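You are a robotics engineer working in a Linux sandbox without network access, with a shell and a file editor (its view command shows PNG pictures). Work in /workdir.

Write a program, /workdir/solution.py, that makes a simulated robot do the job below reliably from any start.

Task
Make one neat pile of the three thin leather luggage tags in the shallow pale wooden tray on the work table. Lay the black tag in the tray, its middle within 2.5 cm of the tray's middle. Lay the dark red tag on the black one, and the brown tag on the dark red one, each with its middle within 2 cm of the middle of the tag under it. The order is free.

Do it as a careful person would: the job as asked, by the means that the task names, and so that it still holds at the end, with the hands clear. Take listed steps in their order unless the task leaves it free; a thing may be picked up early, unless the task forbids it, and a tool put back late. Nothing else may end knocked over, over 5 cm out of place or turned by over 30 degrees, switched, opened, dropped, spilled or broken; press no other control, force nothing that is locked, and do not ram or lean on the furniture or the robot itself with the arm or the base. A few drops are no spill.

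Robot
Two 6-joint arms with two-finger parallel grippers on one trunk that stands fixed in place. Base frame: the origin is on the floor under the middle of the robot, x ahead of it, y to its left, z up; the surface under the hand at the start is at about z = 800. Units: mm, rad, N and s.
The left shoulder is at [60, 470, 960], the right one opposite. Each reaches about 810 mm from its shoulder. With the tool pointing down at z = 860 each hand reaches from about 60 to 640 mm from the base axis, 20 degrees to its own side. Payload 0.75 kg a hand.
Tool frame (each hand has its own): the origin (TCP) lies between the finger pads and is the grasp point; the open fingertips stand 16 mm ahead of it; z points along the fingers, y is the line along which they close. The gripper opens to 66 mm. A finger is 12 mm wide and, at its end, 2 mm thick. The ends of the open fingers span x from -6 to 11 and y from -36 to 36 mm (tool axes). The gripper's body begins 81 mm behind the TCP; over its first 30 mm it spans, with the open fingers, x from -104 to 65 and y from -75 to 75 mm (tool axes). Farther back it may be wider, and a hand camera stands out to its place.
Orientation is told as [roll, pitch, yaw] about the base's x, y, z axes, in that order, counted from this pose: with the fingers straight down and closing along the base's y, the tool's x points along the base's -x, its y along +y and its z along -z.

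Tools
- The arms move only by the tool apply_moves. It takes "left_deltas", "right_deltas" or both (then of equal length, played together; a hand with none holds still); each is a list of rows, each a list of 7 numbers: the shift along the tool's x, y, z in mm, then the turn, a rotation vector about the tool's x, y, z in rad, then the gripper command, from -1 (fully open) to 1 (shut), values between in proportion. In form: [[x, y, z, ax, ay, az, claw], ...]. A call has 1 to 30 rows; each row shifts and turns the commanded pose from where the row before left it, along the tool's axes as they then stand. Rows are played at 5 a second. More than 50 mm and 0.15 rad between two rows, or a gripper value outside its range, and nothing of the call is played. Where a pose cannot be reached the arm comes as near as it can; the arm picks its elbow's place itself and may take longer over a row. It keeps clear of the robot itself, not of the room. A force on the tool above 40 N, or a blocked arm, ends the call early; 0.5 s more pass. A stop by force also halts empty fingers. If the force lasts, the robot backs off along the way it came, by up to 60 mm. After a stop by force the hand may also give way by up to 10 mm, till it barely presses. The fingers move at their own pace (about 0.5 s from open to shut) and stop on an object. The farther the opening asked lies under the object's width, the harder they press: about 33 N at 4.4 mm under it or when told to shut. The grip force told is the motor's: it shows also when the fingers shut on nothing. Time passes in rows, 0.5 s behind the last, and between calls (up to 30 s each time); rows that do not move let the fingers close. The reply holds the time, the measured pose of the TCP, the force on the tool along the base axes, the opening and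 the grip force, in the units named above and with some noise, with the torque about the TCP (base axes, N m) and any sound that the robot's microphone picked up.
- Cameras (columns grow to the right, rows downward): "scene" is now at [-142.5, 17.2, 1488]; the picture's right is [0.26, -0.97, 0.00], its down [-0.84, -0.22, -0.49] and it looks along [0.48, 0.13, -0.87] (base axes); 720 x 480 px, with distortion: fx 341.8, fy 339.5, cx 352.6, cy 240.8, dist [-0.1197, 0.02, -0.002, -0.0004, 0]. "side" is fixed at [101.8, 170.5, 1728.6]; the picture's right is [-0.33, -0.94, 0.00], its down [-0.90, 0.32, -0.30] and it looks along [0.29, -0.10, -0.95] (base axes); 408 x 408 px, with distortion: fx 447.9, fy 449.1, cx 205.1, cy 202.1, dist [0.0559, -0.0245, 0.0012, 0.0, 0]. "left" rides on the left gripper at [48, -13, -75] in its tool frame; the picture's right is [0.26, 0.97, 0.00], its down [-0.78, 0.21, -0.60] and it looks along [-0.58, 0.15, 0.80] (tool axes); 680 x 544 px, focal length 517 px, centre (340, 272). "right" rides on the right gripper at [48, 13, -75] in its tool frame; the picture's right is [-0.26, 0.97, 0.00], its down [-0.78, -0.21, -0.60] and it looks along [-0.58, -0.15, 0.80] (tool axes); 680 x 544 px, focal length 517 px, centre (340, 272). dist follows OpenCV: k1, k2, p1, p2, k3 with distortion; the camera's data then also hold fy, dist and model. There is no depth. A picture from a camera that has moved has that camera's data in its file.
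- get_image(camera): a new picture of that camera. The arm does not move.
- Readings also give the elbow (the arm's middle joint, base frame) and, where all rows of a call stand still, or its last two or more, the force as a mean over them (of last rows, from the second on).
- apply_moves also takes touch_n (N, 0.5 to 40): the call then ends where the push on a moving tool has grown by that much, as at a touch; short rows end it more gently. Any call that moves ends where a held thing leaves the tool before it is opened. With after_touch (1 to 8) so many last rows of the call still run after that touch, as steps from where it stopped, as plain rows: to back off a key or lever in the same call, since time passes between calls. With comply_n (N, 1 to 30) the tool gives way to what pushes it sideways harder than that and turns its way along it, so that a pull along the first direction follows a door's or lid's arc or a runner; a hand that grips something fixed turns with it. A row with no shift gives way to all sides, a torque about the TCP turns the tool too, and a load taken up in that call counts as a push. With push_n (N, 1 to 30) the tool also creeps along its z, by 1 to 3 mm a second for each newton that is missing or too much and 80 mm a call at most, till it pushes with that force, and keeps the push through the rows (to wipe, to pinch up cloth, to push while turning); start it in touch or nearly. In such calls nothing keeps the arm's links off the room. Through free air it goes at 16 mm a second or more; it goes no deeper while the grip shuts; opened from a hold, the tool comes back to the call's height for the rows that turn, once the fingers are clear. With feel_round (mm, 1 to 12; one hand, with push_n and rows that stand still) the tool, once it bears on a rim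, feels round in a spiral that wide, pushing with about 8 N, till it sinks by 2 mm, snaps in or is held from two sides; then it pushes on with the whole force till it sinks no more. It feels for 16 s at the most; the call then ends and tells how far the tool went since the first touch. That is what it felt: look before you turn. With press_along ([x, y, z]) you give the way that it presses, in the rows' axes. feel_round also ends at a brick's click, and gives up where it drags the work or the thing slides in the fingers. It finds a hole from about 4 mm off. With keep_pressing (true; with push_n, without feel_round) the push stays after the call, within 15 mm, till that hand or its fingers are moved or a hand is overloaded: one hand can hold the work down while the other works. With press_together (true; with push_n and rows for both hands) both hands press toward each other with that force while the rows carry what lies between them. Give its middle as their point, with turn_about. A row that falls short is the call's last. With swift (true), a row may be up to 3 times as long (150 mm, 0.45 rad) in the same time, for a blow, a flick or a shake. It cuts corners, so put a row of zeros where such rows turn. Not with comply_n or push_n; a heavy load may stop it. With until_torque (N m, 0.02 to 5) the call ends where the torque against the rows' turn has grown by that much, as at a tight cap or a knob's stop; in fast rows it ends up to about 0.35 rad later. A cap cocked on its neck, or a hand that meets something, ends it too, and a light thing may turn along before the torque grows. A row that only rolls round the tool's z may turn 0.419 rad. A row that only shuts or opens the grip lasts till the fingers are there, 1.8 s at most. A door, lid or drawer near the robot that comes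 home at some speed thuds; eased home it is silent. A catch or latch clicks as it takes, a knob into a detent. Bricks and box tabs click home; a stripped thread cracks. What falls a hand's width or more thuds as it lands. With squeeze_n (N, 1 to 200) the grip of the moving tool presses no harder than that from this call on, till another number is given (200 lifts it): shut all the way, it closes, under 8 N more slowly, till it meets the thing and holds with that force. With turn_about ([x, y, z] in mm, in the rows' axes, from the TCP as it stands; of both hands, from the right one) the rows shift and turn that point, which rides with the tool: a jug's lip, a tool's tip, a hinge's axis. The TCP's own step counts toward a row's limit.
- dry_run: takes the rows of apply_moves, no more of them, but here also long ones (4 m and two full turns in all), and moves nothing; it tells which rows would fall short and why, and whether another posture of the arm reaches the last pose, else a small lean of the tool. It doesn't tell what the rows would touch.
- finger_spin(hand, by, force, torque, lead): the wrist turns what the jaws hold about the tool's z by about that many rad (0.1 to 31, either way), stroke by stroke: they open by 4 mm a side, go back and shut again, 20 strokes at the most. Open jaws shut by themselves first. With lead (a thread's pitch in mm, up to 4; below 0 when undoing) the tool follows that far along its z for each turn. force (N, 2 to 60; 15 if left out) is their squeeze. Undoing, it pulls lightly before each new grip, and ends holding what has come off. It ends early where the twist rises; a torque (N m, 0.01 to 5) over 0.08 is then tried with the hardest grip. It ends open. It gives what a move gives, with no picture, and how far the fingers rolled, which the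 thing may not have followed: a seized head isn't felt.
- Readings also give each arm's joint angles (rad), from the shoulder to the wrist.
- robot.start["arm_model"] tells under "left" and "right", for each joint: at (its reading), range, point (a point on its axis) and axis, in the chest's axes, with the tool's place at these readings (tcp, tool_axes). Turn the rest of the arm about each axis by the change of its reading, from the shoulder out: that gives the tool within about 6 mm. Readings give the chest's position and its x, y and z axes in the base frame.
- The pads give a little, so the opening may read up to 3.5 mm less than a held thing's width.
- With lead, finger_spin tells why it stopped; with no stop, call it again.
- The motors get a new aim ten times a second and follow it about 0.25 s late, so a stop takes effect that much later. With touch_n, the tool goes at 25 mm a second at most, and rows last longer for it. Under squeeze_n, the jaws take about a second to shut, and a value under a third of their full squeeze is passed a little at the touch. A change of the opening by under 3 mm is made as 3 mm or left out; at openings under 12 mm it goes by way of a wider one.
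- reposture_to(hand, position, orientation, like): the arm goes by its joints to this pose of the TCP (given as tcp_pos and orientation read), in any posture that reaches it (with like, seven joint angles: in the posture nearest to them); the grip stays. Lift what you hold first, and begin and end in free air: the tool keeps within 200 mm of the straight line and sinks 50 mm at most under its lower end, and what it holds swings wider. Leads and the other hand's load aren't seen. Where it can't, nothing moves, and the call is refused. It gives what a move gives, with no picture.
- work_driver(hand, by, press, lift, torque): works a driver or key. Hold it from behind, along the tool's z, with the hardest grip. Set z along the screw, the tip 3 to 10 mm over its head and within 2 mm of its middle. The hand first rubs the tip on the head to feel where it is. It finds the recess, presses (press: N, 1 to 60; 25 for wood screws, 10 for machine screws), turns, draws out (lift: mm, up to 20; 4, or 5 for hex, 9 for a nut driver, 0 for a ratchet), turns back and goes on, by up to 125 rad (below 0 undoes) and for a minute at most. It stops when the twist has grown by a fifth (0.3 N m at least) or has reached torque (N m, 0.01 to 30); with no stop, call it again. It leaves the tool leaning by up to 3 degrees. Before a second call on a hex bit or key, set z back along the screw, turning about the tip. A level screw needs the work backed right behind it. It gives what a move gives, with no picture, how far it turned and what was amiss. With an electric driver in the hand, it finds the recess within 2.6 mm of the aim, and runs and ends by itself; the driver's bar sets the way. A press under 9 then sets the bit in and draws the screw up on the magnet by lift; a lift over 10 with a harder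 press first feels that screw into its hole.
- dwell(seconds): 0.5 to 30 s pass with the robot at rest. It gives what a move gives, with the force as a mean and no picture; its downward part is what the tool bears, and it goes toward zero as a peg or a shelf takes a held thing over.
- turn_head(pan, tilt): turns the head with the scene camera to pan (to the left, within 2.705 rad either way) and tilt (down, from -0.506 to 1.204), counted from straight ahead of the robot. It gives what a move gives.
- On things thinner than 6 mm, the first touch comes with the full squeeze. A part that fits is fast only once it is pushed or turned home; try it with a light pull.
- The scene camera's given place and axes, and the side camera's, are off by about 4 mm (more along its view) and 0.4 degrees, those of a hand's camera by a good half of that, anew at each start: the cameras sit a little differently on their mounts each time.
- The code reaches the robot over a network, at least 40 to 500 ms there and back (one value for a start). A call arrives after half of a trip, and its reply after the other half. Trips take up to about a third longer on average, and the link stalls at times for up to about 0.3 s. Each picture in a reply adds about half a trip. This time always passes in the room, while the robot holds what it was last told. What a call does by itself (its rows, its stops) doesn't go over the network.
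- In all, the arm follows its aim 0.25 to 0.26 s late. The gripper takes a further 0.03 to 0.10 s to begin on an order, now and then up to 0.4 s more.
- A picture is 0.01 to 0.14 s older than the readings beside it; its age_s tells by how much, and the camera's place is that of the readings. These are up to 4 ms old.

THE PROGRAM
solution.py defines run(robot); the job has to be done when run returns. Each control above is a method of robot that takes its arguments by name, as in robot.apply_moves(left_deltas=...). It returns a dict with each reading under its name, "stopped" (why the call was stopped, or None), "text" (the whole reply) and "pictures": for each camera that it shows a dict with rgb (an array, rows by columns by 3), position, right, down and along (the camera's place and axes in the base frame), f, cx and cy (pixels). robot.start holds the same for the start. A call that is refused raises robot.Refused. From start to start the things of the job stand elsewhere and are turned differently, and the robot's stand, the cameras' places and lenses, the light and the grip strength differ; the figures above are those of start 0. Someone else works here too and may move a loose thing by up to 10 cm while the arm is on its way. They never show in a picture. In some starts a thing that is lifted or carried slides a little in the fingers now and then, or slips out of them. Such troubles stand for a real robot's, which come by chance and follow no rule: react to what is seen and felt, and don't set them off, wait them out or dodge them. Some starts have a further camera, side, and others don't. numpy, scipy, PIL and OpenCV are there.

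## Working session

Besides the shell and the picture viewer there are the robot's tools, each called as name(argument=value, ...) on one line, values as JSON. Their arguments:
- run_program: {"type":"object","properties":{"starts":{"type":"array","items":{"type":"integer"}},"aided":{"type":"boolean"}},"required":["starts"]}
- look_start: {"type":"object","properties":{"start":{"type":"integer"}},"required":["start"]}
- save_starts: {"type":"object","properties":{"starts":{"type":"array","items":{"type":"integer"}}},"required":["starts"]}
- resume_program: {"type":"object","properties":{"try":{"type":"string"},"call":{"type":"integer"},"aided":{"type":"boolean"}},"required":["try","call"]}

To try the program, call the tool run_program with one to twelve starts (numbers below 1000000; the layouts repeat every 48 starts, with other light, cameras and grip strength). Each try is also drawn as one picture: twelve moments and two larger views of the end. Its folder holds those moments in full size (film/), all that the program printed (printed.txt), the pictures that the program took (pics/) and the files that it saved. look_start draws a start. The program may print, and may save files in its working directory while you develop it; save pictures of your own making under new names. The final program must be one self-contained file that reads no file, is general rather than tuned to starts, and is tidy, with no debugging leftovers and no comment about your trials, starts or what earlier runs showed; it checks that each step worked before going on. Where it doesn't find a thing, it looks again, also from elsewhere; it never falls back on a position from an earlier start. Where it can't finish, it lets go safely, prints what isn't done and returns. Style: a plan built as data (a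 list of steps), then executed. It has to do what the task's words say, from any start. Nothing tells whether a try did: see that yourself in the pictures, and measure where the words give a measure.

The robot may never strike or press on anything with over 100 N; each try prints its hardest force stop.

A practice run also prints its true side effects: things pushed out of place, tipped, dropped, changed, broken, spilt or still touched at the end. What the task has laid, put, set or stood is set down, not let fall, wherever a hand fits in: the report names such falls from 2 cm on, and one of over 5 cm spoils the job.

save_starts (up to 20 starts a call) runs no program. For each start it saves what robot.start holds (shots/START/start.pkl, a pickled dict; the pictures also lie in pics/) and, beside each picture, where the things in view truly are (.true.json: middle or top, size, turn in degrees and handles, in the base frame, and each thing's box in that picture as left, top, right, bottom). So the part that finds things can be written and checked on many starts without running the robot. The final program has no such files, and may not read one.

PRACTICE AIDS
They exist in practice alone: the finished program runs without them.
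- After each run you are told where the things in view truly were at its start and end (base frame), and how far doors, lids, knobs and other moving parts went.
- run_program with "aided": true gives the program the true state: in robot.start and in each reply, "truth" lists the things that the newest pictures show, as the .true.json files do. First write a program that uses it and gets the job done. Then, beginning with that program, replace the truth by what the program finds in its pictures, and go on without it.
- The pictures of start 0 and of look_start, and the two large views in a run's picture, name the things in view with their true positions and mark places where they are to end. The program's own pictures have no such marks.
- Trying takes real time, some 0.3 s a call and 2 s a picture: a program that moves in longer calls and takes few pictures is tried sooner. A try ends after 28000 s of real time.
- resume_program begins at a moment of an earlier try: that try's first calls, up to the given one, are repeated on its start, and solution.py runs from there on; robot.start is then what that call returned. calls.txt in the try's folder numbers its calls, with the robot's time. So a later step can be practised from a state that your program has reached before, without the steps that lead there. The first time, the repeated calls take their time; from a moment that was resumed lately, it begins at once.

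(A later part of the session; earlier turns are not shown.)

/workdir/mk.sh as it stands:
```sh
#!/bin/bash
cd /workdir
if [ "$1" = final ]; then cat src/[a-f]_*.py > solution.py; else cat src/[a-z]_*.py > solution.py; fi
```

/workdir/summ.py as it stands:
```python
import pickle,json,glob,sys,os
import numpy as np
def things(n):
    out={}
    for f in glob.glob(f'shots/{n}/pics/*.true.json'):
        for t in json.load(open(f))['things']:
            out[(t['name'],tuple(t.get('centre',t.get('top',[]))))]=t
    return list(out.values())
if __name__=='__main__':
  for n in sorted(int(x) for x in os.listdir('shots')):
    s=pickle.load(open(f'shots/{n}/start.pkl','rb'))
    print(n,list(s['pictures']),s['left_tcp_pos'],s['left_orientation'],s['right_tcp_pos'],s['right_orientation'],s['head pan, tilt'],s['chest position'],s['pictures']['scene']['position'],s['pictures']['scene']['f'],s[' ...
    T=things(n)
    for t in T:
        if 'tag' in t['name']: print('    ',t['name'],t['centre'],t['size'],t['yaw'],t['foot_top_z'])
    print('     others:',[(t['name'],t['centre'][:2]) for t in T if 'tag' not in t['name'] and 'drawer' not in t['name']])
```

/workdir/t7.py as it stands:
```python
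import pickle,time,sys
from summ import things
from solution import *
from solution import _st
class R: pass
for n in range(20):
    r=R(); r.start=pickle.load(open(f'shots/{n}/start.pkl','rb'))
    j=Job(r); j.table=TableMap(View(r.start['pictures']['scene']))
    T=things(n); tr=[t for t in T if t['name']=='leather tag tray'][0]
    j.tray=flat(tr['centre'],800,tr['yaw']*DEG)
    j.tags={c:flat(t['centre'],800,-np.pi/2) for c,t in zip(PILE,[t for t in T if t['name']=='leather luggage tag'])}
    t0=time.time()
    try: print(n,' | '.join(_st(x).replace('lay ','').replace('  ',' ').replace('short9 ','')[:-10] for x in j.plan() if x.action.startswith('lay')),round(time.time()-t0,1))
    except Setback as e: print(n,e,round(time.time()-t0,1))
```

```bash
cd /workdir && cat src/f_job.py
```

```text
# ------------------------------------------------------------------ the job

class Job:
    """What is known of the table, and the steps that change it."""

    OUTLOOKS = [("scene", (0.0, 0.88)), ("scene", (0.35, 0.95)), ("scene", (-0.35, 0.8)), ("side", None)]

    def __init__(self, robot):
        self.link = Link(robot)
        self.arms = {hand: Arm(self.link, hand) for hand in HANDS}
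        self.outlooks = [outlook for outlook in self.OUTLOOKS if outlook[0] in robot.start["pictures"]]
        self.head = None
        self.table, self.tray = None, None
        self.seen, self.tags = {}, {}
        self.pile, self.piling_hand = [], None
        self.handled = list(PILE)
        self.failed_grips = {colour: [] for colour in PILE}
        self.offsets = {hand: [] for hand in HANDS}
        self.held = self.taken_from = self.laid_at = None
        self.actions = {"pick": self.pick, "slide": self.slide, "lay aside": self.lay_aside,
                        "lay on pile": self.lay_on_pile, "check pile": self.check_pile}

    # -------------------------------------------------------------- looking at the table

    def map_from(self, outlook):
        camera, head = outlook
        if head and head != self.head:
            self.link.call("turn_head", pan=head[0], tilt=head[1])
            self.head = head
        return TableMap(View(self.link.call("get_image", camera=camera)["pictures"][camera]))

    def survey(self):
        """Find the tray and the tags with the hands out of the way, from elsewhere if need be."""
        for arm in self.arms.values():
            arm.park()
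        wanted = set(PILE) - set(self.pile)
        sights = []
        for outlook in self.outlooks:
            table = self.map_from(outlook)
            tray, seen = table.tray(), table.tags()
            pile_missed = bool(self.pile) and self.pile[-1] not in seen and not self.covered(self.pile[-1], seen)
            sights.append((len(wanted - set(seen)) + pile_missed + 3 * (tray is None), outlook, table, tray, seen))
            if sights[-1][0] == 0:
                break
        _, outlook, table, tray, seen = min(sights, key=lambda sight: sight[0])
        if tray is None:
            raise Setback("the tray is not to be seen")
        if outlook != self.outlooks[0]:
            self.outlooks.sort(key=lambda other: other != outlook)
            self.offsets = {hand: [] for hand in HANDS}
        self.table, self.tray, self.seen = table, tray, seen
        self.pile = list(PILE[:next(count for count in (3, 2, 1, 0) if self.piled(count))])
        self.place_tags()

    def covered(self, colour, seen):
        return any(overlap(tag, self.tags[colour], 5) for name, tag in seen.items() if name != colour)

    def on_pile(self, table, seen, colour):
        """A tag's pose, given that it lies at its level of the pile."""
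        return table.raised(seen[colour], TRAY_FLOOR + TAG_THICK * PILE.index(colour))

    def piled(self, count):
        """Whether the first so many tags lie neatly on each other in the tray."""
        if count == 0:
            return True
        *lower, colour = PILE[:count]
        if any(name in self.seen or name not in self.tags for name in lower):
            return False
        if colour not in self.seen:
            return colour in self.pile and self.covered(colour, self.seen)
        top = self.on_pile(self.table, self.seen, colour)
        base, limit = (self.tags[lower[-1]], NEAT) if lower else (self.tray, CENTRED)
        return (in_tray(top, self.tray) and (colour in self.pile or apart(top, base) < limit)
                and (not lower or self.table.overhang(top, count) < NEAT))

    def move_pile(self, top):
        """Take the pile to have moved as a whole, so that its top tag has this pose."""
        motion = top @ np.linalg.inv(self.tags[self.pile[-1]])
        self.tags.update({colour: motion @ self.tags[colour] for colour in self.pile})

    def place_tags(self):
        """Work out how high and how tilted the tags lie, and list them from the bottom up."""
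        before, tags = self.tags, {}
        for colour in sorted(self.handled, key=lambda name: (self.pile + [name]).index(name) + (name in self.seen)):
            if colour not in self.seen:
                if colour in before:
                    tags[colour] = before[colour]
            elif colour in self.pile:
                tags[colour] = self.on_pile(self.table, self.seen, colour)
            else:
                heights = np.arange(0, 24, 2.0)
                poses = [resting(self.table.raised(self.seen[colour], height), self.tray, tags.values())
                         for height in heights]
                labels = np.array([transform(pose, LABEL_MIDDLE)[2] - TAG_THICK - TABLE_Z for pose in poses])
                tags[colour] = poses[np.abs(labels - heights).argmin()]
            if colour in before and apart(tags[colour], before[colour]) > 8:
                self.failed_grips[colour].clear()
        self.tags = tags

    def plan(self):
        tags = dict(self.tags)
        loose = [colour for colour in self.seen if colour not in self.pile]
        for colour in set(tags) - set(self.seen) - set(self.pile):
            if not loose:
                del tags[colour]
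            elif not self.covered(colour, self.seen):
                # A tag that shows nowhere may have been carried off under another one.
                cover = min(loose, key=lambda name: apart(tags[name], tags[colour]))
                tags[colour], tags[cover] = tags[cover], lifted(tags[cover], TAG_THICK)
        planner = Planner(self.arms, self.table, self.tray, tags, self.pile, self.failed_grips)
        return planner.steps(self.piling_hand)

    def note_offset(self, hand, surveyed, felt):
        """Remember how a pose in one arm's readings differs from the same pose in the survey."""
        self.offsets[hand].insert(0, (surveyed, difference(surveyed, felt)))

    def for_arm(self, hand, surveyed):
        """A surveyed pose as this arm's readings will have it, by the nearest and newest offset."""
        if not self.offsets[hand]:
            return surveyed
        _, offset = min(self.offsets[hand], key=lambda noted: max(apart(noted[0], surveyed), 40))
        return changed(surveyed, offset)

    # -------------------------------------------------------------- picking and sliding

    def sight_tag(self, arm, expected, within):
        """A tag's pose in the arm's readings, from its hand camera; None if it isn't there."""
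        view = arm.eye.view()
        tag = tag_in_view(view, np.linalg.inv(arm.pose()) @ expected, within)
        return None if tag is None else arm.pose() @ tag

    def find_tag(self, arm, colour, expected, within):
        tag = self.sight_tag(arm, expected, within)
        if tag is None:
            raise Setback(f"the hand camera does not see the {colour} tag where it was")
        return tag

    def calibrate(self, arm):
        """Calibrate the hand camera, turning the hand until bare wood lies behind the fingers."""
        for turn in (0.0, 0.4, -0.4, 0.8):
            if not arm.eye.mount:
                arm.opening = WIDE_OPEN
                arm.go(changed(arm.home, np.array([0, -100 * abs(turn), 0, 0, 0, -turn]) * arm.side))
                arm.eye.calibrate()

    def approach(self, colour, grip):
        """Bring the open hand close over a tag; return the tag's pose in the arm's readings."""
        arm, tag = self.arms[grip.hand], self.tags[colour]
        self.failed_grips[colour].append(grip)
        self.calibrate(arm)
        arm.opening = PICK_OPENING
        hand = holding(tag, grip)
        arm.go(viewpoint(hand, grip, 90), backed(viewpoint(hand, grip, 70), 15))
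        tag = self.find_tag(arm, colour, tag, 45)
        hand = holding(tag, grip)
        if not arm.reaches([arm.pose(), hand, lifted(hand, CARRY_HEIGHT)], slack=20):
            raise Setback(f"the {colour} tag is out of reach for this grip")
        arm.go(viewpoint(hand, grip, 27), stride=20)
        return self.find_tag(arm, colour, tag, 25)

    def close_in(self, colour, grip):
        """Bring the open fingers down on both sides of the tag, by sight; return its pose.

        They go down to the wood, but stop short of anything else that the tag lies on.
        """
        arm, tag = self.arms[grip.hand], self.approach(colour, grip)
        if on_wood(self.tags[colour]):
            start, lowest, steps, depths = 3.5, -1.0, 3, (-4.0, 2.8)
        else:
            start, lowest, steps, depths = 4.5, 3.0, 7, (0.8, 3.5)
        for _ in range(7):
            arm.go(viewpoint(holding(tag, grip), grip, 12), stride=12)
            arm.settle(viewpoint(holding(tag, grip), grip, 12), 3.5, tries=2)
            tag = self.find_tag(arm, colour, tag, 15)
            hand = holding(tag, grip)
            off = difference(np.eye(4), np.linalg.inv(viewpoint(hand, grip, 12)) @ arm.pose())
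            if abs(off[1]) < 2.5 and np.hypot(off[3], off[5]) < 1.6 * DEG:
                arm.go(lifted(hand, start), stride=4)
                arm.touch_down(hand[2, 3] + lowest, steps)
                tag = self.find_tag(arm, colour, tag, 15)
                if depths[0] < (np.linalg.inv(tag) @ arm.pose())[2, 3] < depths[1]:
                    return tag
                arm.rise(10)
        raise Setback(f"the fingers did not get down beside the {colour} tag")

    def pick(self, step):
        arm, colour = self.arms[step.grip.hand], step.colour
        tag = self.close_in(colour, step.grip)
        self.held, self.taken_from = np.linalg.inv(arm.pose()) @ tag, tag
        self.handled.sort(key=colour.__eq__)
        arm.open_to(0)
        if not arm.holds_tag():
            arm.open_to(PICK_OPENING)
            raise Setback(f"the fingers did not close on the {colour} tag alone")
        if on_wood(self.tags[colour]):
            self.note_offset(step.grip.hand, self.tags[colour], tag)
        self.carry(arm, arm.pose())
        self.check_hold(arm)
        self.failed_grips[colour].clear()

    def check_hold(self, arm):
        """See how the tag sits in the fingers now."""
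        seen = tag_in_view(arm.eye.view(), self.held, 25)
        if seen is not None:
            self.held = seen

    def slide(self, step):
        """Press lightly on a tag's middle and draw it, with any tags under it, to the goal."""
        arm, colour = self.arms[step.grip.hand], step.colour
        start, shift = self.tags[colour], difference(self.tags[colour], step.goal)[:3]
        press = holding(self.approach(colour, step.grip) @ frame((0, 0, TAG_THICK)), step.grip)
        arm.opening = SLIDE_OPENING
        arm.go(lifted(press, 14), stride=12)
        arm.go(lifted(press, 4), stride=5)
        if not arm.touch_down(press[2, 3] - 10):
            raise Setback(f"the fingers did not meet the {colour} tag")
        count = int(np.linalg.norm(shift) / 25) + 1
        for _ in range(count):
            arm.nudge(shift / count - (0, 0, 2))
            arm.touch_down(press[2, 3] - 20)
        arm.rise(20)
        self.tags.update({name: frame(shift) @ self.tags[name] for name in beneath(self.tags, colour) + [colour]})
        self.survey()
        if apart(self.tags[colour], start) < 0.4 * np.linalg.norm(shift):
            raise Setback(f"the {colour} tag did not slide")
        self.failed_grips[colour].clear()

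    # -------------------------------------------------------------- laying

    def carry(self, arm, goal):
        """Carry the tag low over the table to above the goal, feeling that it is still held."""
        height = self.for_arm(arm.hand, at_level(goal, TABLE_Z + CARRY_HEIGHT))[2, 3]
        start, goal = at_level(arm.pose(), height), at_level(goal, height)
        for pose in [start] + between(start, goal, 100, 0.5):
            arm.settle(pose, 7, stride=18)
            if not arm.holds_tag():
                raise Setback("the tag slipped out of the fingers")

    def hand_for(self, arm, goal, grip):
        """The hand's pose that puts the held tag on a surveyed goal, however it sits in the fingers."""
        goal = self.for_arm(arm.hand, goal)
        planned = holding(goal, grip)
        turn = difference(planned, goal @ np.linalg.inv(self.held))[3:]
        for most in (min(12 * DEG, LEANS[-1] + 3 * DEG - grip.lean), 0):
            turn[:2] *= min(1, most / (np.linalg.norm(turn[:2]) + 1e-9))
            hand = changed(planned, np.r_[0, 0, 0, turn])
            hand = frame(goal[:3, 3] - (hand @ self.held)[:3, 3]) @ hand
            if arm.reaches([hand], slack=20):
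                return hand
        raise Setback("the place for the tag is out of reach for this grip")

    def set_down(self, arm, goal, grip):
        """Lay the held tag on a surveyed goal, let go and draw back."""
        self.carry(arm, self.hand_for(arm, goal, grip))
        self.check_hold(arm)
        hand = self.hand_for(arm, goal, grip)
        self.carry(arm, hand)
        for height in np.linspace(arm.pose()[2, 3], hand[2, 3] + 6, 3)[1:]:
            arm.go(at_level(hand, height), stride=5)
        over = arm.pose() @ self.held
        if not arm.touch_down(hand[2, 3] - 20):
            raise Setback("nothing bore the tag where it was to be laid")
        laid = arm.pose() @ self.held
        arm.open_to(PICK_OPENING)
        arm.rise(15)
        arm.go(viewpoint(hand, grip, 28), stride=12)
        self.laid_at = self.sight_tag(arm, laid, 25)
        if self.laid_at is not None and apart(self.laid_at, over) < 7:
            # The next tag will drift in the same way while it is lowered, so it is aimed alike.
            self.laid_at[:2, 3] = over[:2, 3]

    def lay_aside(self, step):
        self.set_down(self.arms[step.grip.hand], step.goal, step.grip)
        self.survey()
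        if step.colour not in self.seen or apart(self.tags[step.colour], step.goal) > 25:
            raise Setback(f"the {step.colour} tag is not where it was laid aside")

    def pile_goal(self, step):
        """Where the step's tag belongs, as the tray and the pile are known to lie now."""
        base, yaw = self.tray, yaw_of(step.goal)
        if self.pile:
            base = self.tags[self.pile[-1]]
            yaw += wrap(2 * (yaw_of(base) - yaw)) / 2
        return flat(base[:2, 3], TABLE_Z + TRAY_FLOOR + TAG_THICK * len(self.pile), yaw)

    def tray_has_stayed(self):
        tray = self.map_from(self.outlooks[0]).tray()
        return (tray is not None and apart(tray, self.tray) < 7
                and abs(np.sin(yaw_of(tray) - yaw_of(self.tray))) < 0.08)

    def look_at_site(self, colour):
        table = self.map_from(self.outlooks[0])
        tray, seen = table.tray(), table.tags()
        if self.pile and self.pile[-1] in seen:
            self.move_pile(self.on_pile(table, seen, self.pile[-1]))
        elif not self.pile and tray is not None:
            self.tray = tray
        else:
            raise Setback(f"the place for the {colour} tag is not to be seen")

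    def lay_on_pile(self, step):
        arm, grip = self.arms[step.grip.hand], step.grip
        hand = self.hand_for(arm, self.pile_goal(step), grip)
        self.carry(arm, hand)
        taken_off_pile = any(overlap(self.tags[step.colour], self.tags[colour], 10) for colour in self.pile)
        if taken_off_pile or not self.tray_has_stayed():
            self.carry(arm, waiting_pose(hand))
            self.look_at_site(step.colour)
        self.set_down(arm, self.pile_goal(step), grip)
        self.piling_hand = grip.hand

    def check_pile(self, step):
        before = dict(self.tags)
        self.survey()
        if step.colour in self.seen and self.laid_at is not None:
            top = self.tags[step.colour]
            if top[2, 2] > 0.999 and apart(self.for_arm(self.piling_hand, top), self.laid_at) < 25:
                self.note_offset(self.piling_hand, top, self.laid_at)
        if self.pile[-1:] != [step.colour]:
            raise Setback(f"the {step.colour} tag does not lie as it should")
        for colour in PILE[len(self.pile):]:
            if colour in before and apart(self.tags[colour], before[colour]) > 15:
                raise Setback(f"the {colour} tag has been moved")

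    def let_go(self):
        """Set down whatever a hand still holds, and lift the open fingers clear of it."""
        for arm in self.arms.values():
            with suppress(Setback):
                if arm.opening == 0:
                    arm.play([])
                if arm.holds_tag():
                    self.carry(arm, self.taken_from @ np.linalg.inv(self.held))
            with suppress(Setback):
                if arm.holds_tag():
                    arm.touch_down(TABLE_Z - 15)
            with suppress(Setback):
                if arm.opening == 0:
                    arm.open_to(PICK_OPENING)
                if arm.pose()[2, 3] < TABLE_Z + 40:
                    arm.rise(30)


def run(robot):
    job = Job(robot)
    trouble = "the pile did not come right"
    for _ in range(MOST_PLANS):
        try:
            job.survey()
            plan = job.plan()
            if not plan:
                print("The three tags are piled in the tray.")
                return
            for step in plan:
                job.actions[step.action](step)
        except Setback as setback:
            trouble = setback
            print(f"Setback: {setback}.")
            job.let_go()
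    for arm in job.arms.values():
        with suppress(Setback):
            arm.park()
    print(f"Not done: {trouble}. On the pile: {', '.join(job.pile) or 'no tag'}.")
```

```bash
cd /workdir && sed -i 's/^    t0=time.time()/    j.seen=dict(j.tags); t0=time.time()/' t7.py && ./mk.sh && python t7.py 2>&1 | cut -c1-330
```

```text
0 on pile black left end0 lean20 [516. 116. 804.] ypr[-85 | aside dark red right end3 lean20 [418. -56. 800.] ypr[-90 | on pile dark red left end0 lean26 [516. 116. 804.] ypr[-85 | on pile brown left end0 lean20 [516. 116. 804.] ypr[-85 0.4
1 on pile black left end3 lean20 [547. 67. 804.] ypr[127 | aside dark red right end3 lean20 [394. -8. 800.] ypr[-180 | on pile dark red left end3 lean20 [547. 67. 804.] ypr[127 | on pile brown left end3 lean20 [547. 67. 804.] ypr[127 0.5
2 on pile black left end0 lean46 [608. 20. 804.] ypr[-60 | on pile dark red left end0 lean46 [608. 20. 804.] ypr[-60 | on pile brown left end0 lean46 [608. 20. 804.] ypr[-60 0.3
3 on pile black left end0 lean20 [442. 70. 804.] ypr[-90 | aside dark red right end0 lean20 [322. -80. 800.] ypr[-90 | on pile dark red left end0 lean20 [442. 70. 804.] ypr[-90 | on pile brown left end0 lean20 [442. 70. 804.] ypr[-90 0.5
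4 on pile black left end0 lean26 [586. 107. 804.] ypr[-63 | aside dark red right end3 lean20 [ 418. -104. 800.] ypr[-60 | on pile dark red left end0 lean32 [586. 107. 804.] ypr[-63 | on pile brown left end0 lean26 [586. 107. 804.] ypr[-63 0.4
5 on pile black left end0 lean26 [477. -30. 804.] ypr[-72 | aside dark red right end0 lean20 [322. -80. 800.] ypr[-90 | on pile dark red left end0 lean26 [477. -30. 804.] ypr[-72 | on pile brown left end0 lean26 [477. -30. 804.] ypr[-72 0.5
6 on pile black right end3 lean32 [568. -21. 804.] ypr[-153 | on pile dark red right end3 lean32 [568. -21. 804.] ypr[-153 | on pile brown right end3 lean42 [568. -21. 804.] ypr[-153 0.4
7 on pile black left end0 lean20 [474. 108. 804.] ypr[-98 | on pile dark red left end0 lean20 [474. 108. 804.] ypr[-98 | on pile brown left end0 lean20 [474. 108. 804.] ypr[-98 0.5
8 on pile black right end3 lean26 [555. -45. 804.] ypr[-151 | on pile dark red right end3 lean26 [555. -45. 804.] ypr[-151 | aside brown left end0 lean20 [394. 64. 800.] ypr[-90 | on pile brown right end3 lean26 [555. -45. 804.] ypr[-151 0.7
9 on pile black left end0 lean20 [537. 85. 804.] ypr[-81 | on pile dark red left end0 lean20 [537. 85. 804.] ypr[-81 | on pile brown left end0 lean20 [537. 85. 804.] ypr[-81 0.4
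10 on pile black right end3 lean26 [477. 40. 804.] ypr[-128 | on pile dark red right end3 lean26 [477. 40. 804.] ypr[-128 | on pile brown right end3 lean26 [477. 40. 804.] ypr[-128 0.4
11 on pile black left end0 lean46 short18 [604. -11. 804.] ypr[-56 | on pile dark red left end0 lean46 short18 [604. -11. 804.] ypr[-56 | on pile brown left end0 lean46 short18 [604. -11. 804.] ypr[-56 0.3
12 on pile black left end3 lean20 [559. 180. 804.] ypr[107 | aside dark red right end3 lean20 [418. 16. 800.] ypr[-180 | on pile dark red left end3 lean20 [559. 180. 804.] ypr[107 | on pile brown left end3 lean20 [559. 180. 804.] ypr[107 0.5
13 on pile black right end3 lean42 [615. -28. 804.] ypr[-154 | on pile dark red right end3 lean42 [615. -28. 804.] ypr[-154 | aside brown left end0 lean26 [442. -32. 800.] ypr[-90 | on pile brown right end3 lean42 [615. -28. 804.] ypr[-154 0.6
14 on pile black right end3 lean20 [ 538. -117. 804.] ypr[166 | on pile dark red right end3 lean20 [ 538. -117. 804.] ypr[166 | on pile brown right end3 lean37 [ 538. -117. 804.] ypr[166 0.4
15 on pile black right end3 lean37 [616. -63. 804.] ypr[-164 | on pile dark red right end3 lean37 [616. -63. 804.] ypr[-164 | aside brown left end0 lean20 [442. 64. 800.] ypr[-90 | on pile brown right end3 lean37 [616. -63. 804.] ypr[-164 0.4
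16 on pile black right end3 lean32 [572. -24. 804.] ypr[-146 | on pile dark red right end3 lean32 [572. -24. 804.] ypr[-146 | aside brown left end0 lean20 [394. 88. 800.] ypr[-90 | on pile brown right end3 lean32 [572. -24. 804.] ypr[-146 0.5
17 on pile black left end0 lean26 [523. 92. 804.] ypr[ | aside dark red right end3 lean20 [442. -80. 800.] ypr[-60 | on pile dark red left end0 lean32 [523. 92. 804.] ypr[ | on pile brown left end0 lean26 [523. 92. 804.] ypr[ 0.4
18 on pile black right end3 lean26 [577. -58. 804.] ypr[-140 | on pile dark red right end3 lean26 [577. -58. 804.] ypr[-140 | on pile brown right end3 lean26 [577. -58. 804.] ypr[-140 0.4
19 on pile black right end3 lean20 [474. -94. 804.] ypr[175 | on pile dark red right end3 lean20 [474. -94. 804.] ypr[175 | on pile brown right end3 lean37 [474. -94. 804.] ypr[175 0.5
```

run_program(starts=[3,7,11,8], aided=true)

```text
start 3: the program ran to its end; ended at 235 s after 164 calls; force stops 0; side effects: none; picture: runs/008_start3/film.png
truly, at the start (base frame, mm): leather luggage tag middle [338.0, 70.0, 802.0], turned -180.0 degrees; leather tag tray middle [442.0, 70.0, 806.0], turned 90.0 degrees; leather luggage tag middle [344.0, -221.0, 802.0], turned -180.0 degrees; leather luggage tag middle [319.0, 329.0, 802.0], turned -180.0 degrees; wool ball middle [562.0, -300.0, 839.0], turned -150.0 degrees; rechargeable battery middle [650.0, 320.0, 817.0], turned -92.0 degrees; battery tester test button middle [695.0, 139.0, 830.0], slid to -0.0 (shut 0.0, open 3.0); work table right drawer middle [472.0, -75.0, 694.0], slid to 0.0 (shut 0.0, open 323.0); battery tester middle [710.0, 170.0, 822.0], turned -84.0 degrees; rechargeable battery middle [650.0, 400.0, 817.0],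 turned -96.0 degrees; battery tester bay contact spring middle [735.0, 197.0, 838.0], slid to -0.0 (shut 0.0, open 3.0); battery tray middle [680.0, 360.0, 808.0], turned -90.0 degrees
truly, at the end (base frame, mm): leather luggage tag middle [437.0, 67.0, 806.0], turned -180.0 degrees; leather tag tray middle [442.0, 70.0, 806.0], turned 90.0 degrees; leather luggage tag middle [430.0, 67.0, 811.0], turned 180.0 degrees; leather luggage tag middle [433.0, 69.0, 816.0], turned 180.0 degrees; wool ball middle [562.0, -300.0, 839.0], turned -150.0 degrees; work table middle drawer middle [472.0, 500.0, 694.0], slid to 0.0 (shut 0.0, open 323.0); rechargeable battery middle [650.0, 400.0, 817.0], turned -96.0 degrees; rechargeable battery middle [650.0, 320.0, 817.0], turned -92.0 degrees; rechargeable battery middle [650.0, 493.0, 817.0], turned -88.0 degrees; battery tray middle [680.0, 360.0, 808.0], turned -90.0 degrees; spare battery dish middle [680.0, 493.0, 808.0], turned -90.0 degrees; thimble middle [660.0, 565.0, 815.0], turned -90.0 degrees; rechargeable battery middle [710.0, 493.0, 817.0], turned -84.0 degrees; jewellery tray middle [660.0, 630.0, 806.0], turned -90.0 degrees
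truly, parts that move: battery tester test button slides from 0 (shut) to 3 (open) mm: -0 at the start, -0 to -0 on the way, -0 at the end; work table right drawer slides from 0 (shut) to 323 (open) mm: 0 at the start, 0 to 0 on the way, 0 at the end; battery tester bay contact spring slides from 0 (shut) to 3 (open) mm: -0 at the start, -0 to -0 on the way, -0 at the end; work table middle drawer slides from 0 (shut) to 323 (open) mm: 0 at the start, 0 to 0 on the way, 0 at the end
The three tags are piled in the tray.

start 7: the program ran to its end; ended at 159 s after 133 calls; force stops 0; side effects: none; picture: runs/008_start7/film.png
truly, at the start (base frame, mm): leather luggage tag middle [247.0, 100.0, 802.0], turned -180.0 degrees; leather tag tray middle [474.0, 108.0, 806.0], turned 82.0 degrees; leather luggage tag middle [288.0, -105.0, 802.0], turned -180.0 degrees; leather luggage tag middle [227.0, 319.0, 802.0], turned -180.0 degrees; work table right drawer middle [422.0, -75.0, 694.0], slid to 0.0 (shut 0.0, open 323.0); rechargeable battery middle [600.0, 320.0, 817.0], turned -92.0 degrees; wool ball middle [517.0, -300.0, 839.0], turned -150.0 degrees; battery tester test button middle [645.0, 139.0, 830.0], slid to -0.0 (shut 0.0, open 3.0); rechargeable battery middle [600.0, 400.0, 817.0], turned -96.0 degrees; battery tester middle [660.0, 170.0, 822.0], turned -84.0 degrees; battery tray middle [630.0, 360.0, 808.0], turned -90.0 degrees; battery tester bay contact spring middle [685.0, 197.0, 838.0], slid to -0.0 (shut 0.0, open 3.0); rechargeable battery middle [600.0, 493.0, 817.0], turned -88.0 degrees; work table middle drawer middle [422.0, 500.0, 694.0], slid to 0.0 (shut 0.0, open 323.0); spare battery dish middle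 [630.0, 493.0, 808.0], turned -90.0 degrees
truly, at the end (base frame, mm): leather luggage tag middle [464.0, 109.0, 807.0], turned 173.0 degrees; leather tag tray middle [471.0, 109.0, 806.0], turned 82.0 degrees; leather luggage tag middle [464.0, 109.0, 811.0], turned 174.0 degrees; leather luggage tag middle [467.0, 108.0, 816.0], turned 174.0 degrees; wool ball middle [517.0, -300.0, 839.0], turned -150.0 degrees; rechargeable battery middle [600.0, 400.0, 817.0], turned -96.0 degrees; rechargeable battery middle [600.0, 320.0, 817.0], turned -92.0 degrees; rechargeable battery middle [600.0, 493.0, 817.0], turned -88.0 degrees; work table middle drawer middle [422.0, 500.0, 694.0], slid to 0.0 (shut 0.0, open 323.0); battery tray middle [630.0, 360.0, 808.0], turned -90.0 degrees; spare battery dish middle [630.0, 493.0, 808.0], turned -90.0 degrees; thimble middle [610.0, 565.0, 815.0], turned -90.0 degrees; rechargeable battery middle [660.0, 493.0, 817.0], turned -84.0 degrees; jewellery tray middle [610.0, 630.0, 806.0], turned -90.0 degrees; wool winder crank middle [745.0, -423.0, 874.0], turned to 0.0 degrees (shut 0.0, open 360.0); battery tester middle [660.0, 170.0, 822.0], turned -84.0 degrees
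truly, parts that move: work table right drawer slides from 0 (shut) to 323 (open) mm: 0 at the start, 0 to 0 on the way, 0 at the end; battery tester test button slides from 0 (shut) to 3 (open) mm: -0 at the start, -0 to -0 on the way, -0 at the end; battery tester bay contact spring slides from 0 (shut) to 3 (open) mm: -0 at the start, -0 to -0 on the way, -0 at the end; work table middle drawer slides from 0 (shut) to 323 (open) mm: 0 at the start, 0 to 0 on the way, 0 at the end; wool winder crank turns from 0 (shut) to 360 (open) degrees: 0 at the start, 0 to 0 on the way, 0 at the end; camping lantern switch slides from 0 (shut) to 24 (open) mm: 0 at the start, 0 to 0 on the way, 0 at the end
Setback: the hand camera does not see the black tag where it was.
The three tags are piled in the tray.

start 11: the program ran to its end; ended at 172 s after 28 calls; force stops 0; side effects: none; picture: runs/008_start11/film.png
truly, at the start (base frame, mm): leather luggage tag middle [417.0, 67.0, 802.0], turned 180.0 degrees; leather tag tray middle [604.0, -11.0, 806.0], turned -96.0 degrees; leather luggage tag middle [395.0, -82.0, 802.0], turned 180.0 degrees; leather luggage tag middle [500.0, 210.0, 802.0], turned 180.0 degrees; rechargeable battery middle [700.0, 270.0, 817.0], turned -92.0 degrees; rechargeable battery middle [700.0, 350.0, 817.0], turned -96.0 degrees; work table right drawer middle [522.0, -125.0, 694.0], slid to 0.0 (shut 0.0, open 323.0); battery tray middle [730.0, 310.0, 808.0], turned -90.0 degrees; battery tester test button middle [745.0, 88.0, 830.0], slid to -0.0 (shut 0.0, open 3.0); work table middle drawer middle [522.0, 450.0, 694.0], slid to 0.0 (shut 0.0, open 323.0); rechargeable battery middle [700.0, 443.0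, 817.0], turned -88.0 degrees; battery tester middle [760.0, 120.0, 822.0], turned -84.0 degrees; battery tester bay contact spring middle [785.0, 147.0, 838.0], slid to -0.0 (shut 0.0, open 3.0)
truly, at the end (base frame, mm): leather luggage tag middle [417.0, 67.0, 802.0], turned 180.0 degrees; leather tag tray middle [604.0, -11.0, 806.0], turned -96.0 degrees; leather luggage tag middle [395.0, -82.0, 802.0], turned 180.0 degrees; leather luggage tag middle [500.0, 210.0, 802.0], turned 180.0 degrees; work table middle drawer middle [522.0, 450.0, 694.0], slid to 0.0 (shut 0.0, open 323.0); wool ball middle [710.0, -350.0, 839.0], turned -150.0 degrees; rechargeable battery middle [700.0, 350.0, 817.0], turned -96.0 degrees; rechargeable battery middle [700.0, 443.0, 817.0], turned -88.0 degrees; rechargeable battery middle [700.0, 270.0, 817.0], turned -92.0 degrees; thimble middle [710.0, 515.0, 815.0], turned -90.0 degrees; spare battery dish middle [730.0, 443.0, 808.0], turned -90.0 degrees; work table right drawer middle [522.0, -125.0, 694.0], slid to 0.0 (shut 0.0, open 323.0); battery tray middle [730.0, 310.0, 808.0], turned -90.0 degrees; flower brooch middle [710.0, 575.0, 809.0], turned -90.0 degrees
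truly, parts that move: work table right drawer slides from 0 (shut) to 323 (open) mm: 0 at the start, 0 to 0 on the way, 0 at the end; battery tester test button slides from 0 (shut) to 3 (open) mm: -0 at the start, -0 to -0 on the way, -0 at the end; work table middle drawer slides from 0 (shut) to 323 (open) mm: 0 at the start, 0 to 0 on the way, 0 at the end; battery tester bay contact spring slides from 0 (shut) to 3 (open) mm: -0 at the start, -0 to -0 on the way, -0 at the end
Setback: the brown tag is out of reach.
Setback: the brown tag is out of reach.
Setback: the brown tag is out of reach.
Setback: the brown tag is out of reach.
Setback: the brown tag is out of reach.
Setback: the brown tag is out of reach.
Setback: the brown tag is out of reach.
Setback: the brown tag is out of reach.
Setback: the brown tag is out of reach.
Setback: the brown tag is out of reach.
Setback: the brown tag is out of reach.
Setback: the brown tag is out of reach.
Setback: the brown tag is out of reach.
Setback: the brown tag is out of reach.
Setback: the brown tag is out of reach.
Setback: the brown tag is out of reach.
Setback: the brown tag is out of reach.
Setback: the brown tag is out of reach.
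Setback: the brown tag is out of reach.
Setback: the brown tag is out of reach.
Setback: the brown tag is out of reach.
Setback: the brown tag is out of reach.
Setback: the brown tag is out of reach.
Setback: the brown tag is out of reach.
Setback: the brown tag is out of reach.
Not done: the brown tag is out of reach. On the pile: no tag.

start 8: the program ran to its end; ended at 206 s after 163 calls; force stops 0; side effects: none; picture: runs/008_start8/film.png
truly, at the start (base frame, mm): leather luggage tag middle [300.0, 77.0, 802.0], turned 180.0 degrees; leather tag tray middle [555.0, -45.0, 806.0], turned -71.0 degrees; leather luggage tag middle [379.0, -89.0, 802.0], turned 180.0 degrees; leather luggage tag middle [228.0, 251.0, 802.0], turned -180.0 degrees; rechargeable battery middle [600.0, 320.0, 817.0], turned -92.0 degrees; work table right drawer middle [422.0, -75.0, 694.0], slid to 0.0 (shut 0.0, open 323.0); battery tester test button middle [645.0, 138.0, 830.0], slid to -0.0 (shut 0.0, open 3.0); battery tester middle [660.0, 170.0, 822.0], turned -84.0 degrees; rechargeable battery middle [600.0, 400.0, 817.0], turned -96.0 degrees; battery tester bay contact spring middle [685.0, 197.0, 838.0], slid to -0.0 (shut 0.0, open 3.0); battery tray middle [630.0, 360.0, 808.0], turned -90.0 degrees; wool ball middle [580.0, -341.0, 839.0], turned -150.0 degrees; rechargeable battery middle [600.0, 493.0, 817.0], turned -88.0 degrees; work table middle drawer middle [422.0, 500.0, 694.0], slid to 0.0 (shut 0.0, open 323.0); spare battery dish middle [630.0, 493.0, 808.0], turned -90.0 degrees; rechargeable battery middle [660.0, 493.0, 817.0], turned -84.0 degrees
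truly, at the end (base frame, mm): leather luggage tag middle [554.0, -41.0, 807.0], turned 139.0 degrees; leather tag tray middle [554.0, -44.0, 806.0], turned -71.0 degrees; leather luggage tag middle [553.0, -45.0, 811.0], turned 139.0 degrees; leather luggage tag middle [560.0, -46.0, 816.0], turned 139.0 degrees; wool ball middle [580.0, -341.0, 839.0], turned -150.0 degrees; rechargeable battery middle [600.0, 400.0, 817.0], turned -96.0 degrees; rechargeable battery middle [600.0, 320.0, 817.0], turned -92.0 degrees; work table middle drawer middle [422.0, 500.0, 694.0], slid to 0.0 (shut 0.0, open 323.0); rechargeable battery middle [600.0, 493.0, 817.0], turned -88.0 degrees; battery tray middle [630.0, 360.0, 808.0], turned -90.0 degrees; spare battery dish middle [630.0, 493.0, 808.0], turned -90.0 degrees; thimble middle [610.0, 565.0, 815.0], turned -90.0 degrees; rechargeable battery middle [660.0, 493.0, 817.0], turned -84.0 degrees; jewellery tray middle [610.0, 630.0, 806.0], turned -90.0 degrees; wool winder crank middle [745.0, -424.0, 874.0], turned to 0.0 degrees (shut 0.0, open 360.0); battery tester middle [660.0, 170.0, 822.0], turned -84.0 degrees
truly, parts that move: work table right drawer slides from 0 (shut) to 323 (open) mm: 0 at the start, 0 to 0 on the way, 0 at the end; battery tester test button slides from 0 (shut) to 3 (open) mm: -0 at the start, -0 to -0 on the way, -0 at the end; battery tester bay contact spring slides from 0 (shut) to 3 (open) mm: -0 at the start, -0 to -0 on the way, -0 at the end; work table middle drawer slides from 0 (shut) to 323 (open) mm: 0 at the start, 0 to 0 on the way, 0 at the end; wool winder crank turns from 0 (shut) to 360 (open) degrees: 0 at the start, 0 to 0 on the way, 0 at the end; eyelet press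 lever turns from 0 (shut) to 55 (open) degrees: -0 at the start, -0 to -0 on the way, -0 at the end
The three tags are piled in the tray.
```

```bash
cd /workdir && ./lg 008_start3; ./lg 008_start11 | head -5
```

```text
[1] truth tag[338, 70, 802] -180 t0 tray[442, 70, 806] 90 t0 tag[344, -221, 802] -180 t0 tag[319, 329, 802] -180 t0
[4] survey tray [440. 67.5 800. ] ypr[90. 0. 0.] bla[339. 70.5 800. ] ypr[-90. -0. 0.] | dar[ 346. -218.5 800. ] ypr[-90. -0. 0.] | bro[319.5 327. 800. ] ypr[-90. -0. 0.] 0
[4] PLAN lay on pile black left end0 lean20 short9 [440. 67.5 804. ] ypr[-90. 0. 0.]; lay aside dark red right end0 lean20 short9 [ 346. -104. 800.] ypr[-90. 0. 0.]; lay on pile dark red lef
[4] STEP pick black left end0 lean20 short9 
[6] calibrate left True [ 37.8 -11.1 -89.6]
[8] sight [341.9 68.1 799.7] ypr[-86.6 -0.9 -1.4] hand in tag [-84.6 -0.1 71.6] ypr[ -4. -18.5 1. ]
[10] sight [340.5 70. 799.4] ypr[-86.6 -0.7 -1.5] hand in tag [-30.3 0.5 27.1] ypr[ -0.2 -20.2 0.2]
[12] sight [340.2 70.4 799.4] ypr[-86.6 -0.7 -1.5] hand in tag [-19.3 -1.4 12.1] ypr[ 0.3 -19.9 -0.1]
[19] touched True [341.8 77.3 800.6] lowest 798.3
[20] sight [340. 70.7 799.4] ypr[-86.6 -0.6 -1.5] hand in tag [-6.5 2.1 1.3] ypr[ -0.3 -20.3 0.3]
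[21] truth tag[339, 69, 803] 180 t0
[21] open_to 0 gap 43.0 19.2 [340.8 76.6 800.9]
[21] offset left [ 1. 0.2 -0.6] [-0.7 1.5 3.3]
[22] truth tag[338, 71, 828] 179 t1
[23] truth tag[339, 71, 828] 179 t1
[23] hold [-6.3 -0.3 1.3] ypr[ 0.1 -20.2 0.2]
[23] STEP lay on pile black left end0 lean20 short9 [440. 67.5 804. ] ypr[-90. 0. 0.]
[23] hand_for [440. 67.5 804. ] ypr[-90. 0. 0.] -> [440.4 74. 804.6]
[24] truth tag[390, 68, 833] -180 t1
[25] truth tag[440, 68, 829] -180 t1
[26] stayed True
[26] hand_for [440. 67.5 804. ] ypr[-90. 0. 0.] -> [440.4 74. 804.6]
[27] hold [-6.3 -0.3 4.8] ypr[ 0.2 -21.2 -0.1]
[27] hand_for [440. 67.5 804. ] ypr[-90. 0. 0.] -> [440.4 74. 808.1]
[28] truth tag[442, 66, 822] -179 t0
[29] truth tag[439, 68, 811] -180 t0
[30] truth tag[439, 69, 808] -180 t0
[31] truth tag[439, 68, 808] -180 t0
[32] truth tag[439, 68, 807] -180 t0
[33] truth tag[439, 67, 807] -180 t0
[34] truth tag[440, 67, 807] -180 t0
[35] truth tag[441, 66, 807] -180 t0
[36] touched True [441.8 73. 808.7] lowest 788.1
[37] open_to 56.0 gap 55.9 0.0 [441.1 73.8 807.7]
[41] sight [442.2 65.3 803.9] ypr[-86.8 -1. -1.5] hand in tag [-30.5 -1.7 34.7] ypr[ 0.1 -20.7 0.1]
[41] STEP check pile black 
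[43] survey tray [440. 67.5 800. ] ypr[90. 0. 0.] bla[440.7 66.6 804. ] ypr[-90. 0. 0.] | dar[ 346.4 -218.5 800. ] ypr[-88.5 -0. 0. ] | bro[319.5 326.9 800. ] ypr[-90. -0. 0.] 1
[43] offset left [ 0.3 1.8 -0.1] [-1. 1.5 3.2]
[43] STEP pick dark red right end0 lean20 short9 
[45] calibrate right False None
[47] calibrate right True [ 35.9 13.9 -88.7]
[49] sight [ 335.1 -221.8 794.2] ypr[-91.5 1.5 -1.5] hand in tag [-89.8 7.3 75.7] ypr[ 2.5 -22.2 1.8]
[51] sight [ 338.1 -222.2 797. ] ypr[-92.1 1.4 -1.2] hand in tag [-31.1 -4.6 21.8] ypr[ 0.6 -20.5 -0.5]
[53] sight [ 338.7 -222.2 797.6] ypr[-92.1 1.5 -1.1] hand in tag [-19.6 -0.7 11.8] ypr[ 0.1 -19.9 -0. ]
[63] touched True [ 341.1 -211.6 799.8] lowest 796.8
[64] sight [ 339.3 -222.4 798. ] ypr[-92.3 1.4 -1. ] hand in tag [-10.9 1.3 1.6] ypr[ 0.3 -19.1 0.5]
[65] truth tag[344, -221, 803] -180 t0
[65] open_to 0 gap 43.0 19.6 [ 340.3 -211.9 799.9]
[65] offset right [-7. -3.9 -2. ] [ 1.4 1. -3.7]
[66] truth tag[344, -222, 830] -180 t0
[67] hold [-10.7 0.4 1.5] ypr[ 0.1 -19.1 0.3]
[67] STEP lay aside dark red right end0 lean20 short9 [ 346. -104. 800.] ypr[-90. 0. 0.]
[67] hand_for [ 346. -104. 800.] ypr[-90. 0. 0.] -> [340.1 -97.3 799.7]
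[68] truth tag[342, -164, 834] 179 t4
[69] truth tag[345, -107, 831] 178 t4
[70] hold [-10.7 0.4 3.1] ypr[ 0. -22.9 -0.1]
[70] hand_for [ 346. -104. 800.] ypr[-90. 0. 0.] -> [340.2 -97.3 801.4]
[71] truth tag[344, -106, 830] 178 t1
[72] truth tag[344, -103, 819] 178 t1
[73] truth tag[343, -107, 809] 178 t0
[74] truth tag[343, -108, 806] 178 t0
[75] truth tag[343, -108, 805] 178 t1
[76] truth tag[342, -109, 803] 178 t0
[77] truth tag[343, -108, 803] 178 t0
[80] touched True [339.1 -99.4 801.8] lowest 781.4
[81] open_to 56.0 gap 55.9 0.1 [339.1 -99.5 801.7]
[85] sight [ 336.6 -109.7 797.1] ypr[-93.3 1.4 -1.6] hand in tag [-36.3 2.8 35.2] ypr[ -0.5 -22.6 0.5]
[87] survey tray [440. 67.5 800. ] ypr[90. 0. 0.] bla[440.7 66.6 804. ] ypr[-90. 0. 0.] | bro[319.1 327. 800. ] ypr[-91.5 -0. 0. ] | dar[ 344.6 -106.5 800. ] ypr[-91.5 -0. 0. ] 1
[87] STEP pick dark red left end0 lean26 short9 
[89] sight [ 346.8 -110. 799.4] ypr[-89.1 -0.8 -1.7] hand in tag [-97. 3.8 66.2] ypr[ -2.9 -24.2 1.2]
[91] sight [ 345.7 -108.5 798.9] ypr[-89. -0.7 -1.9] hand in tag [-35.1 0.2 26.5] ypr[ -0.5 -25.9 0.9]
[93] sight [ 345.6 -108.1 799. ] ypr[-89.1 -0.6 -1.9] hand in tag [-22.5 -0.7 12.5] ypr[ -0.1 -25.9 -0.2]
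[99] touched True [345.7 -98.8 800.2] lowest 797.9
[100] sight [ 345.3 -107.6 799.2] ypr[-89.2 -0.5 -1.9] hand in tag [-8.8 0.5 1.1] ypr[ -0.2 -26.1 -0.1]
[101] open_to 0 gap 43.0 19.3 [345.3 -99.6 800.1]
[101] offset left [ 0.7 -1.2 -0.8] [-0.5 1.9 2.3]
[102] truth tag[342, -106, 822] 178 t1
[103] truth tag[342, -109, 834] 178 t0
[104] truth tag[343, -109, 834] 178 t0
[104] hold [-8.2 -0.3 1.2] ypr[ 0.3 -25.8 -0.1]
[104] STEP lay on pile dark red left end0 lean26 short9 [440. 67.5 804. ] ypr[-90. 0. 0.]
[104] hand_for [440.7 66.6 809. ] ypr[-90. 0. 0.] -> [440.2 76.6 809.9]
[105] truth tag[377, -50, 837] 179 t1
[106] truth tag[406, 8, 836] 179 t0
[107] truth tag[437, 69, 835] -180 t1
[108] stayed True
[108] hand_for [440.7 66.6 809. ] ypr[-90. 0. 0.] -> [440.2 76.6 809.9]
[109] hold [-8.2 -0.3 1.2] ypr[ 0.3 -25.8 -0.1]
[109] hand_for [440.7 66.6 809. ] ypr[-90. 0. 0.] -> [440.2 76.6 809.9]
[110] truth tag[440, 67, 832] -180 t1
[111] truth tag[438, 67, 817] 180 t0
[112] truth tag[439, 67, 815] 180 t0
[113] truth tag[439, 67, 814] -180 t0
[114] truth tag[439, 67, 812] 180 t0
[115] truth tag[439, 67, 812] -180 t0
[116] truth tag[441, 66, 806] -180 t0 tag[439, 66, 811] -180 t0
[118] truth tag[441, 65, 806] -180 t0
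[118] touched True [440.9 74.1 810.6] lowest 789.9
[119] truth tag[441, 66, 806] -180 t0
[119] open_to 56.0 gap 56.1 0.1 [438.3 75.6 808.3]
[120] truth tag[440, 66, 806] -180 t0
[123] sight [441.6 64.3 809.7] ypr[-86.7 -1. -1.8] hand in tag [-39.3 1.8 32.3] ypr[ 0.5 -26.4 0.7]
[123] STEP check pile dark red 
[125] overhang -0.2 [438.7 66.1 809. ] ypr[-91.5 0. 0. ]
[125] survey tray [440. 67.5 800. ] ypr[90. 0. 0.] bla?[440.7 66.6 804. ] ypr[-90. 0. 0.] | dar[438.7 66.1 809. ] ypr[-91.5 0. 0. ] | bro[319.1 327. 800. ] ypr[-91.5 -0. 0. ] 2
[125] offset left [2. 0.8 0.7] [-1. 1.8 4.7]
[125] STEP pick brown left end0 lean20 short9 
[127] sight [323.8 323.5 801.1] ypr[-86.5 -1.4 -0.9] hand in tag [-82.5 1.7 69.7] ypr[ -5.1 -18.8 0.7]
[129] sight [321.3 326.7 800.6] ypr[-86.5 -1.2 -1. ] hand in tag [-28.9 2.1 28.8] ypr[ -0.5 -20.1 0.6]
[131] sight [321. 327.5 800.7] ypr[-86.4 -1. -1. ] hand in tag [-17.9 -0.4 12.6] ypr[ 0.1 -20.1 -0.4]
[138] touched True [319. 336. 801.7] lowest 799.5
[139] sight [320.7 328. 800.6] ypr[-86.4 -1. -1. ] hand in tag [-8.1 -1.2 1.3] ypr[ 0.1 -20.2 -0.1]
[140] truth tag[317, 329, 803] -180 t0
[140] open_to 0 gap 43.0 18.8 [318.5 335.8 801.7]
[140] offset left [1.6 1. 0.6] [-1. 1. 5.1]
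[141] truth tag[316, 330, 832] 180 t0
[142] hold [-8. -0.3 1.2] ypr[ 0.1 -20.1 -0.1]
[142] STEP lay on pile brown left end0 lean20 short9 [440. 67.5 804. ] ypr[-90. 0. 0.]
[142] hand_for [438.7 66.1 814. ] ypr[-91.5 0. 0. ] -> [440. 75. 815.8]
[143] truth tag[358, 244, 832] 180 t0
[144] truth tag[398, 154, 833] -180 t0
[145] truth tag[439, 69, 832] -180 t0
[146] truth tag[440, 68, 832] 180 t0
[146] stayed True
[146] hand_for [438.7 66.1 814. ] ypr[-91.5 0. 0. ] -> [440. 75. 815.8]
[147] hold [-8. -0.3 1.2] ypr[ 0.1 -20.1 -0.1]
[147] hand_for [438.7 66.1 814. ] ypr[-91.5 0. 0. ] -> [440. 74.9 815.8]
[148] truth tag[440, 65, 829] -179 t1
[149] truth tag[440, 67, 823] 180 t0
[150] truth tag[439, 68, 821] 180 t0
[151] truth tag[440, 67, 820] 180 t0
[152] truth tag[440, 68, 818] 180 t0
[153] truth tag[440, 67, 817] 180 t0
[154] truth tag[440, 65, 806] -179 t0 tag[439, 65, 811] -180 t0 tag[440, 67, 816] 180 t0
[156] touched True [441.2 74.8 815. ] lowest 795.8
[157] truth tag[438, 66, 806] -180 t0 tag[431, 66, 813] -180 t4 tag[434, 68, 818] -180 t4
[157] open_to 56.0 gap 56.1 0.1 [439.9 75.8 814.5]
[158] truth tag[437, 67, 806] -180 t0 tag[430, 67, 811] 180 t0 tag[433, 69, 816] 180 t0
[161] sight [434.8 67. 813.6] ypr[-87. -1. -1.5] hand in tag [-30.5 7.4 32.7] ypr[ 0.6 -20.2 -0.1]
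[161] STEP check pile brown 
[163] overhang 1.5 [433. 69.1 814. ] ypr[-90. 0. 0.]
[163] survey tray [441. 67.5 800. ] ypr[90. 0. 0.] bla?[440.7 66.6 804. ] ypr[-90. 0. 0.] | dar?[438.7 66.1 809. ] ypr[-91.5 0. 0. ] | bro[433. 69.1 814. ] ypr[-90. 0. 0.] 3
[163] offset left [ 8.6 -1.7 -0.4] [-1.1 1.4 2.9]
[164] overhang 1.5 [433. 69.1 814. ] ypr[-90. 0. 0.]
[164] survey tray [441. 67.5 800. ] ypr[90. 0. 0.] bla?[440.7 66.6 804. ] ypr[-90. 0. 0.] | dar?[438.7 66.1 809. ] ypr[-91.5 0. 0. ] | bro[433. 69.1 814. ] ypr[-90. 0. 0.] 3
[164] PLAN 
[1] truth tag[417, 67, 802] 180 t0 tray[604, -11, 806] -96 t0 tag[395, -82, 802] 180 t0 tag[500, 210, 802] 180 t0
[4] survey tray [587.4 -22.1 800. ] ypr[84.5 0. 0. ] bla[406. 59.8 800. ] ypr[-90. -0. 0.] | dar[384.4 -89. 800. ] ypr[-88.5 -0. 0. ] | bro[488.5 201.5 800. ] ypr[-90. -0. 0.] 0
[4] SETBACK the brown tag is out of reach
[5] survey tray [587.4 -22.1 800. ] ypr[84. 0. 0.] bla[406. 59.8 800. ] ypr[-90. -0. 0.] | dar[384.4 -89. 800. ] ypr[-88.5 -0. 0. ] | bro[488.5 201.5 800. ] ypr[-90. -0. 0.] 0
[5] SETBACK the brown tag is out of reach
```

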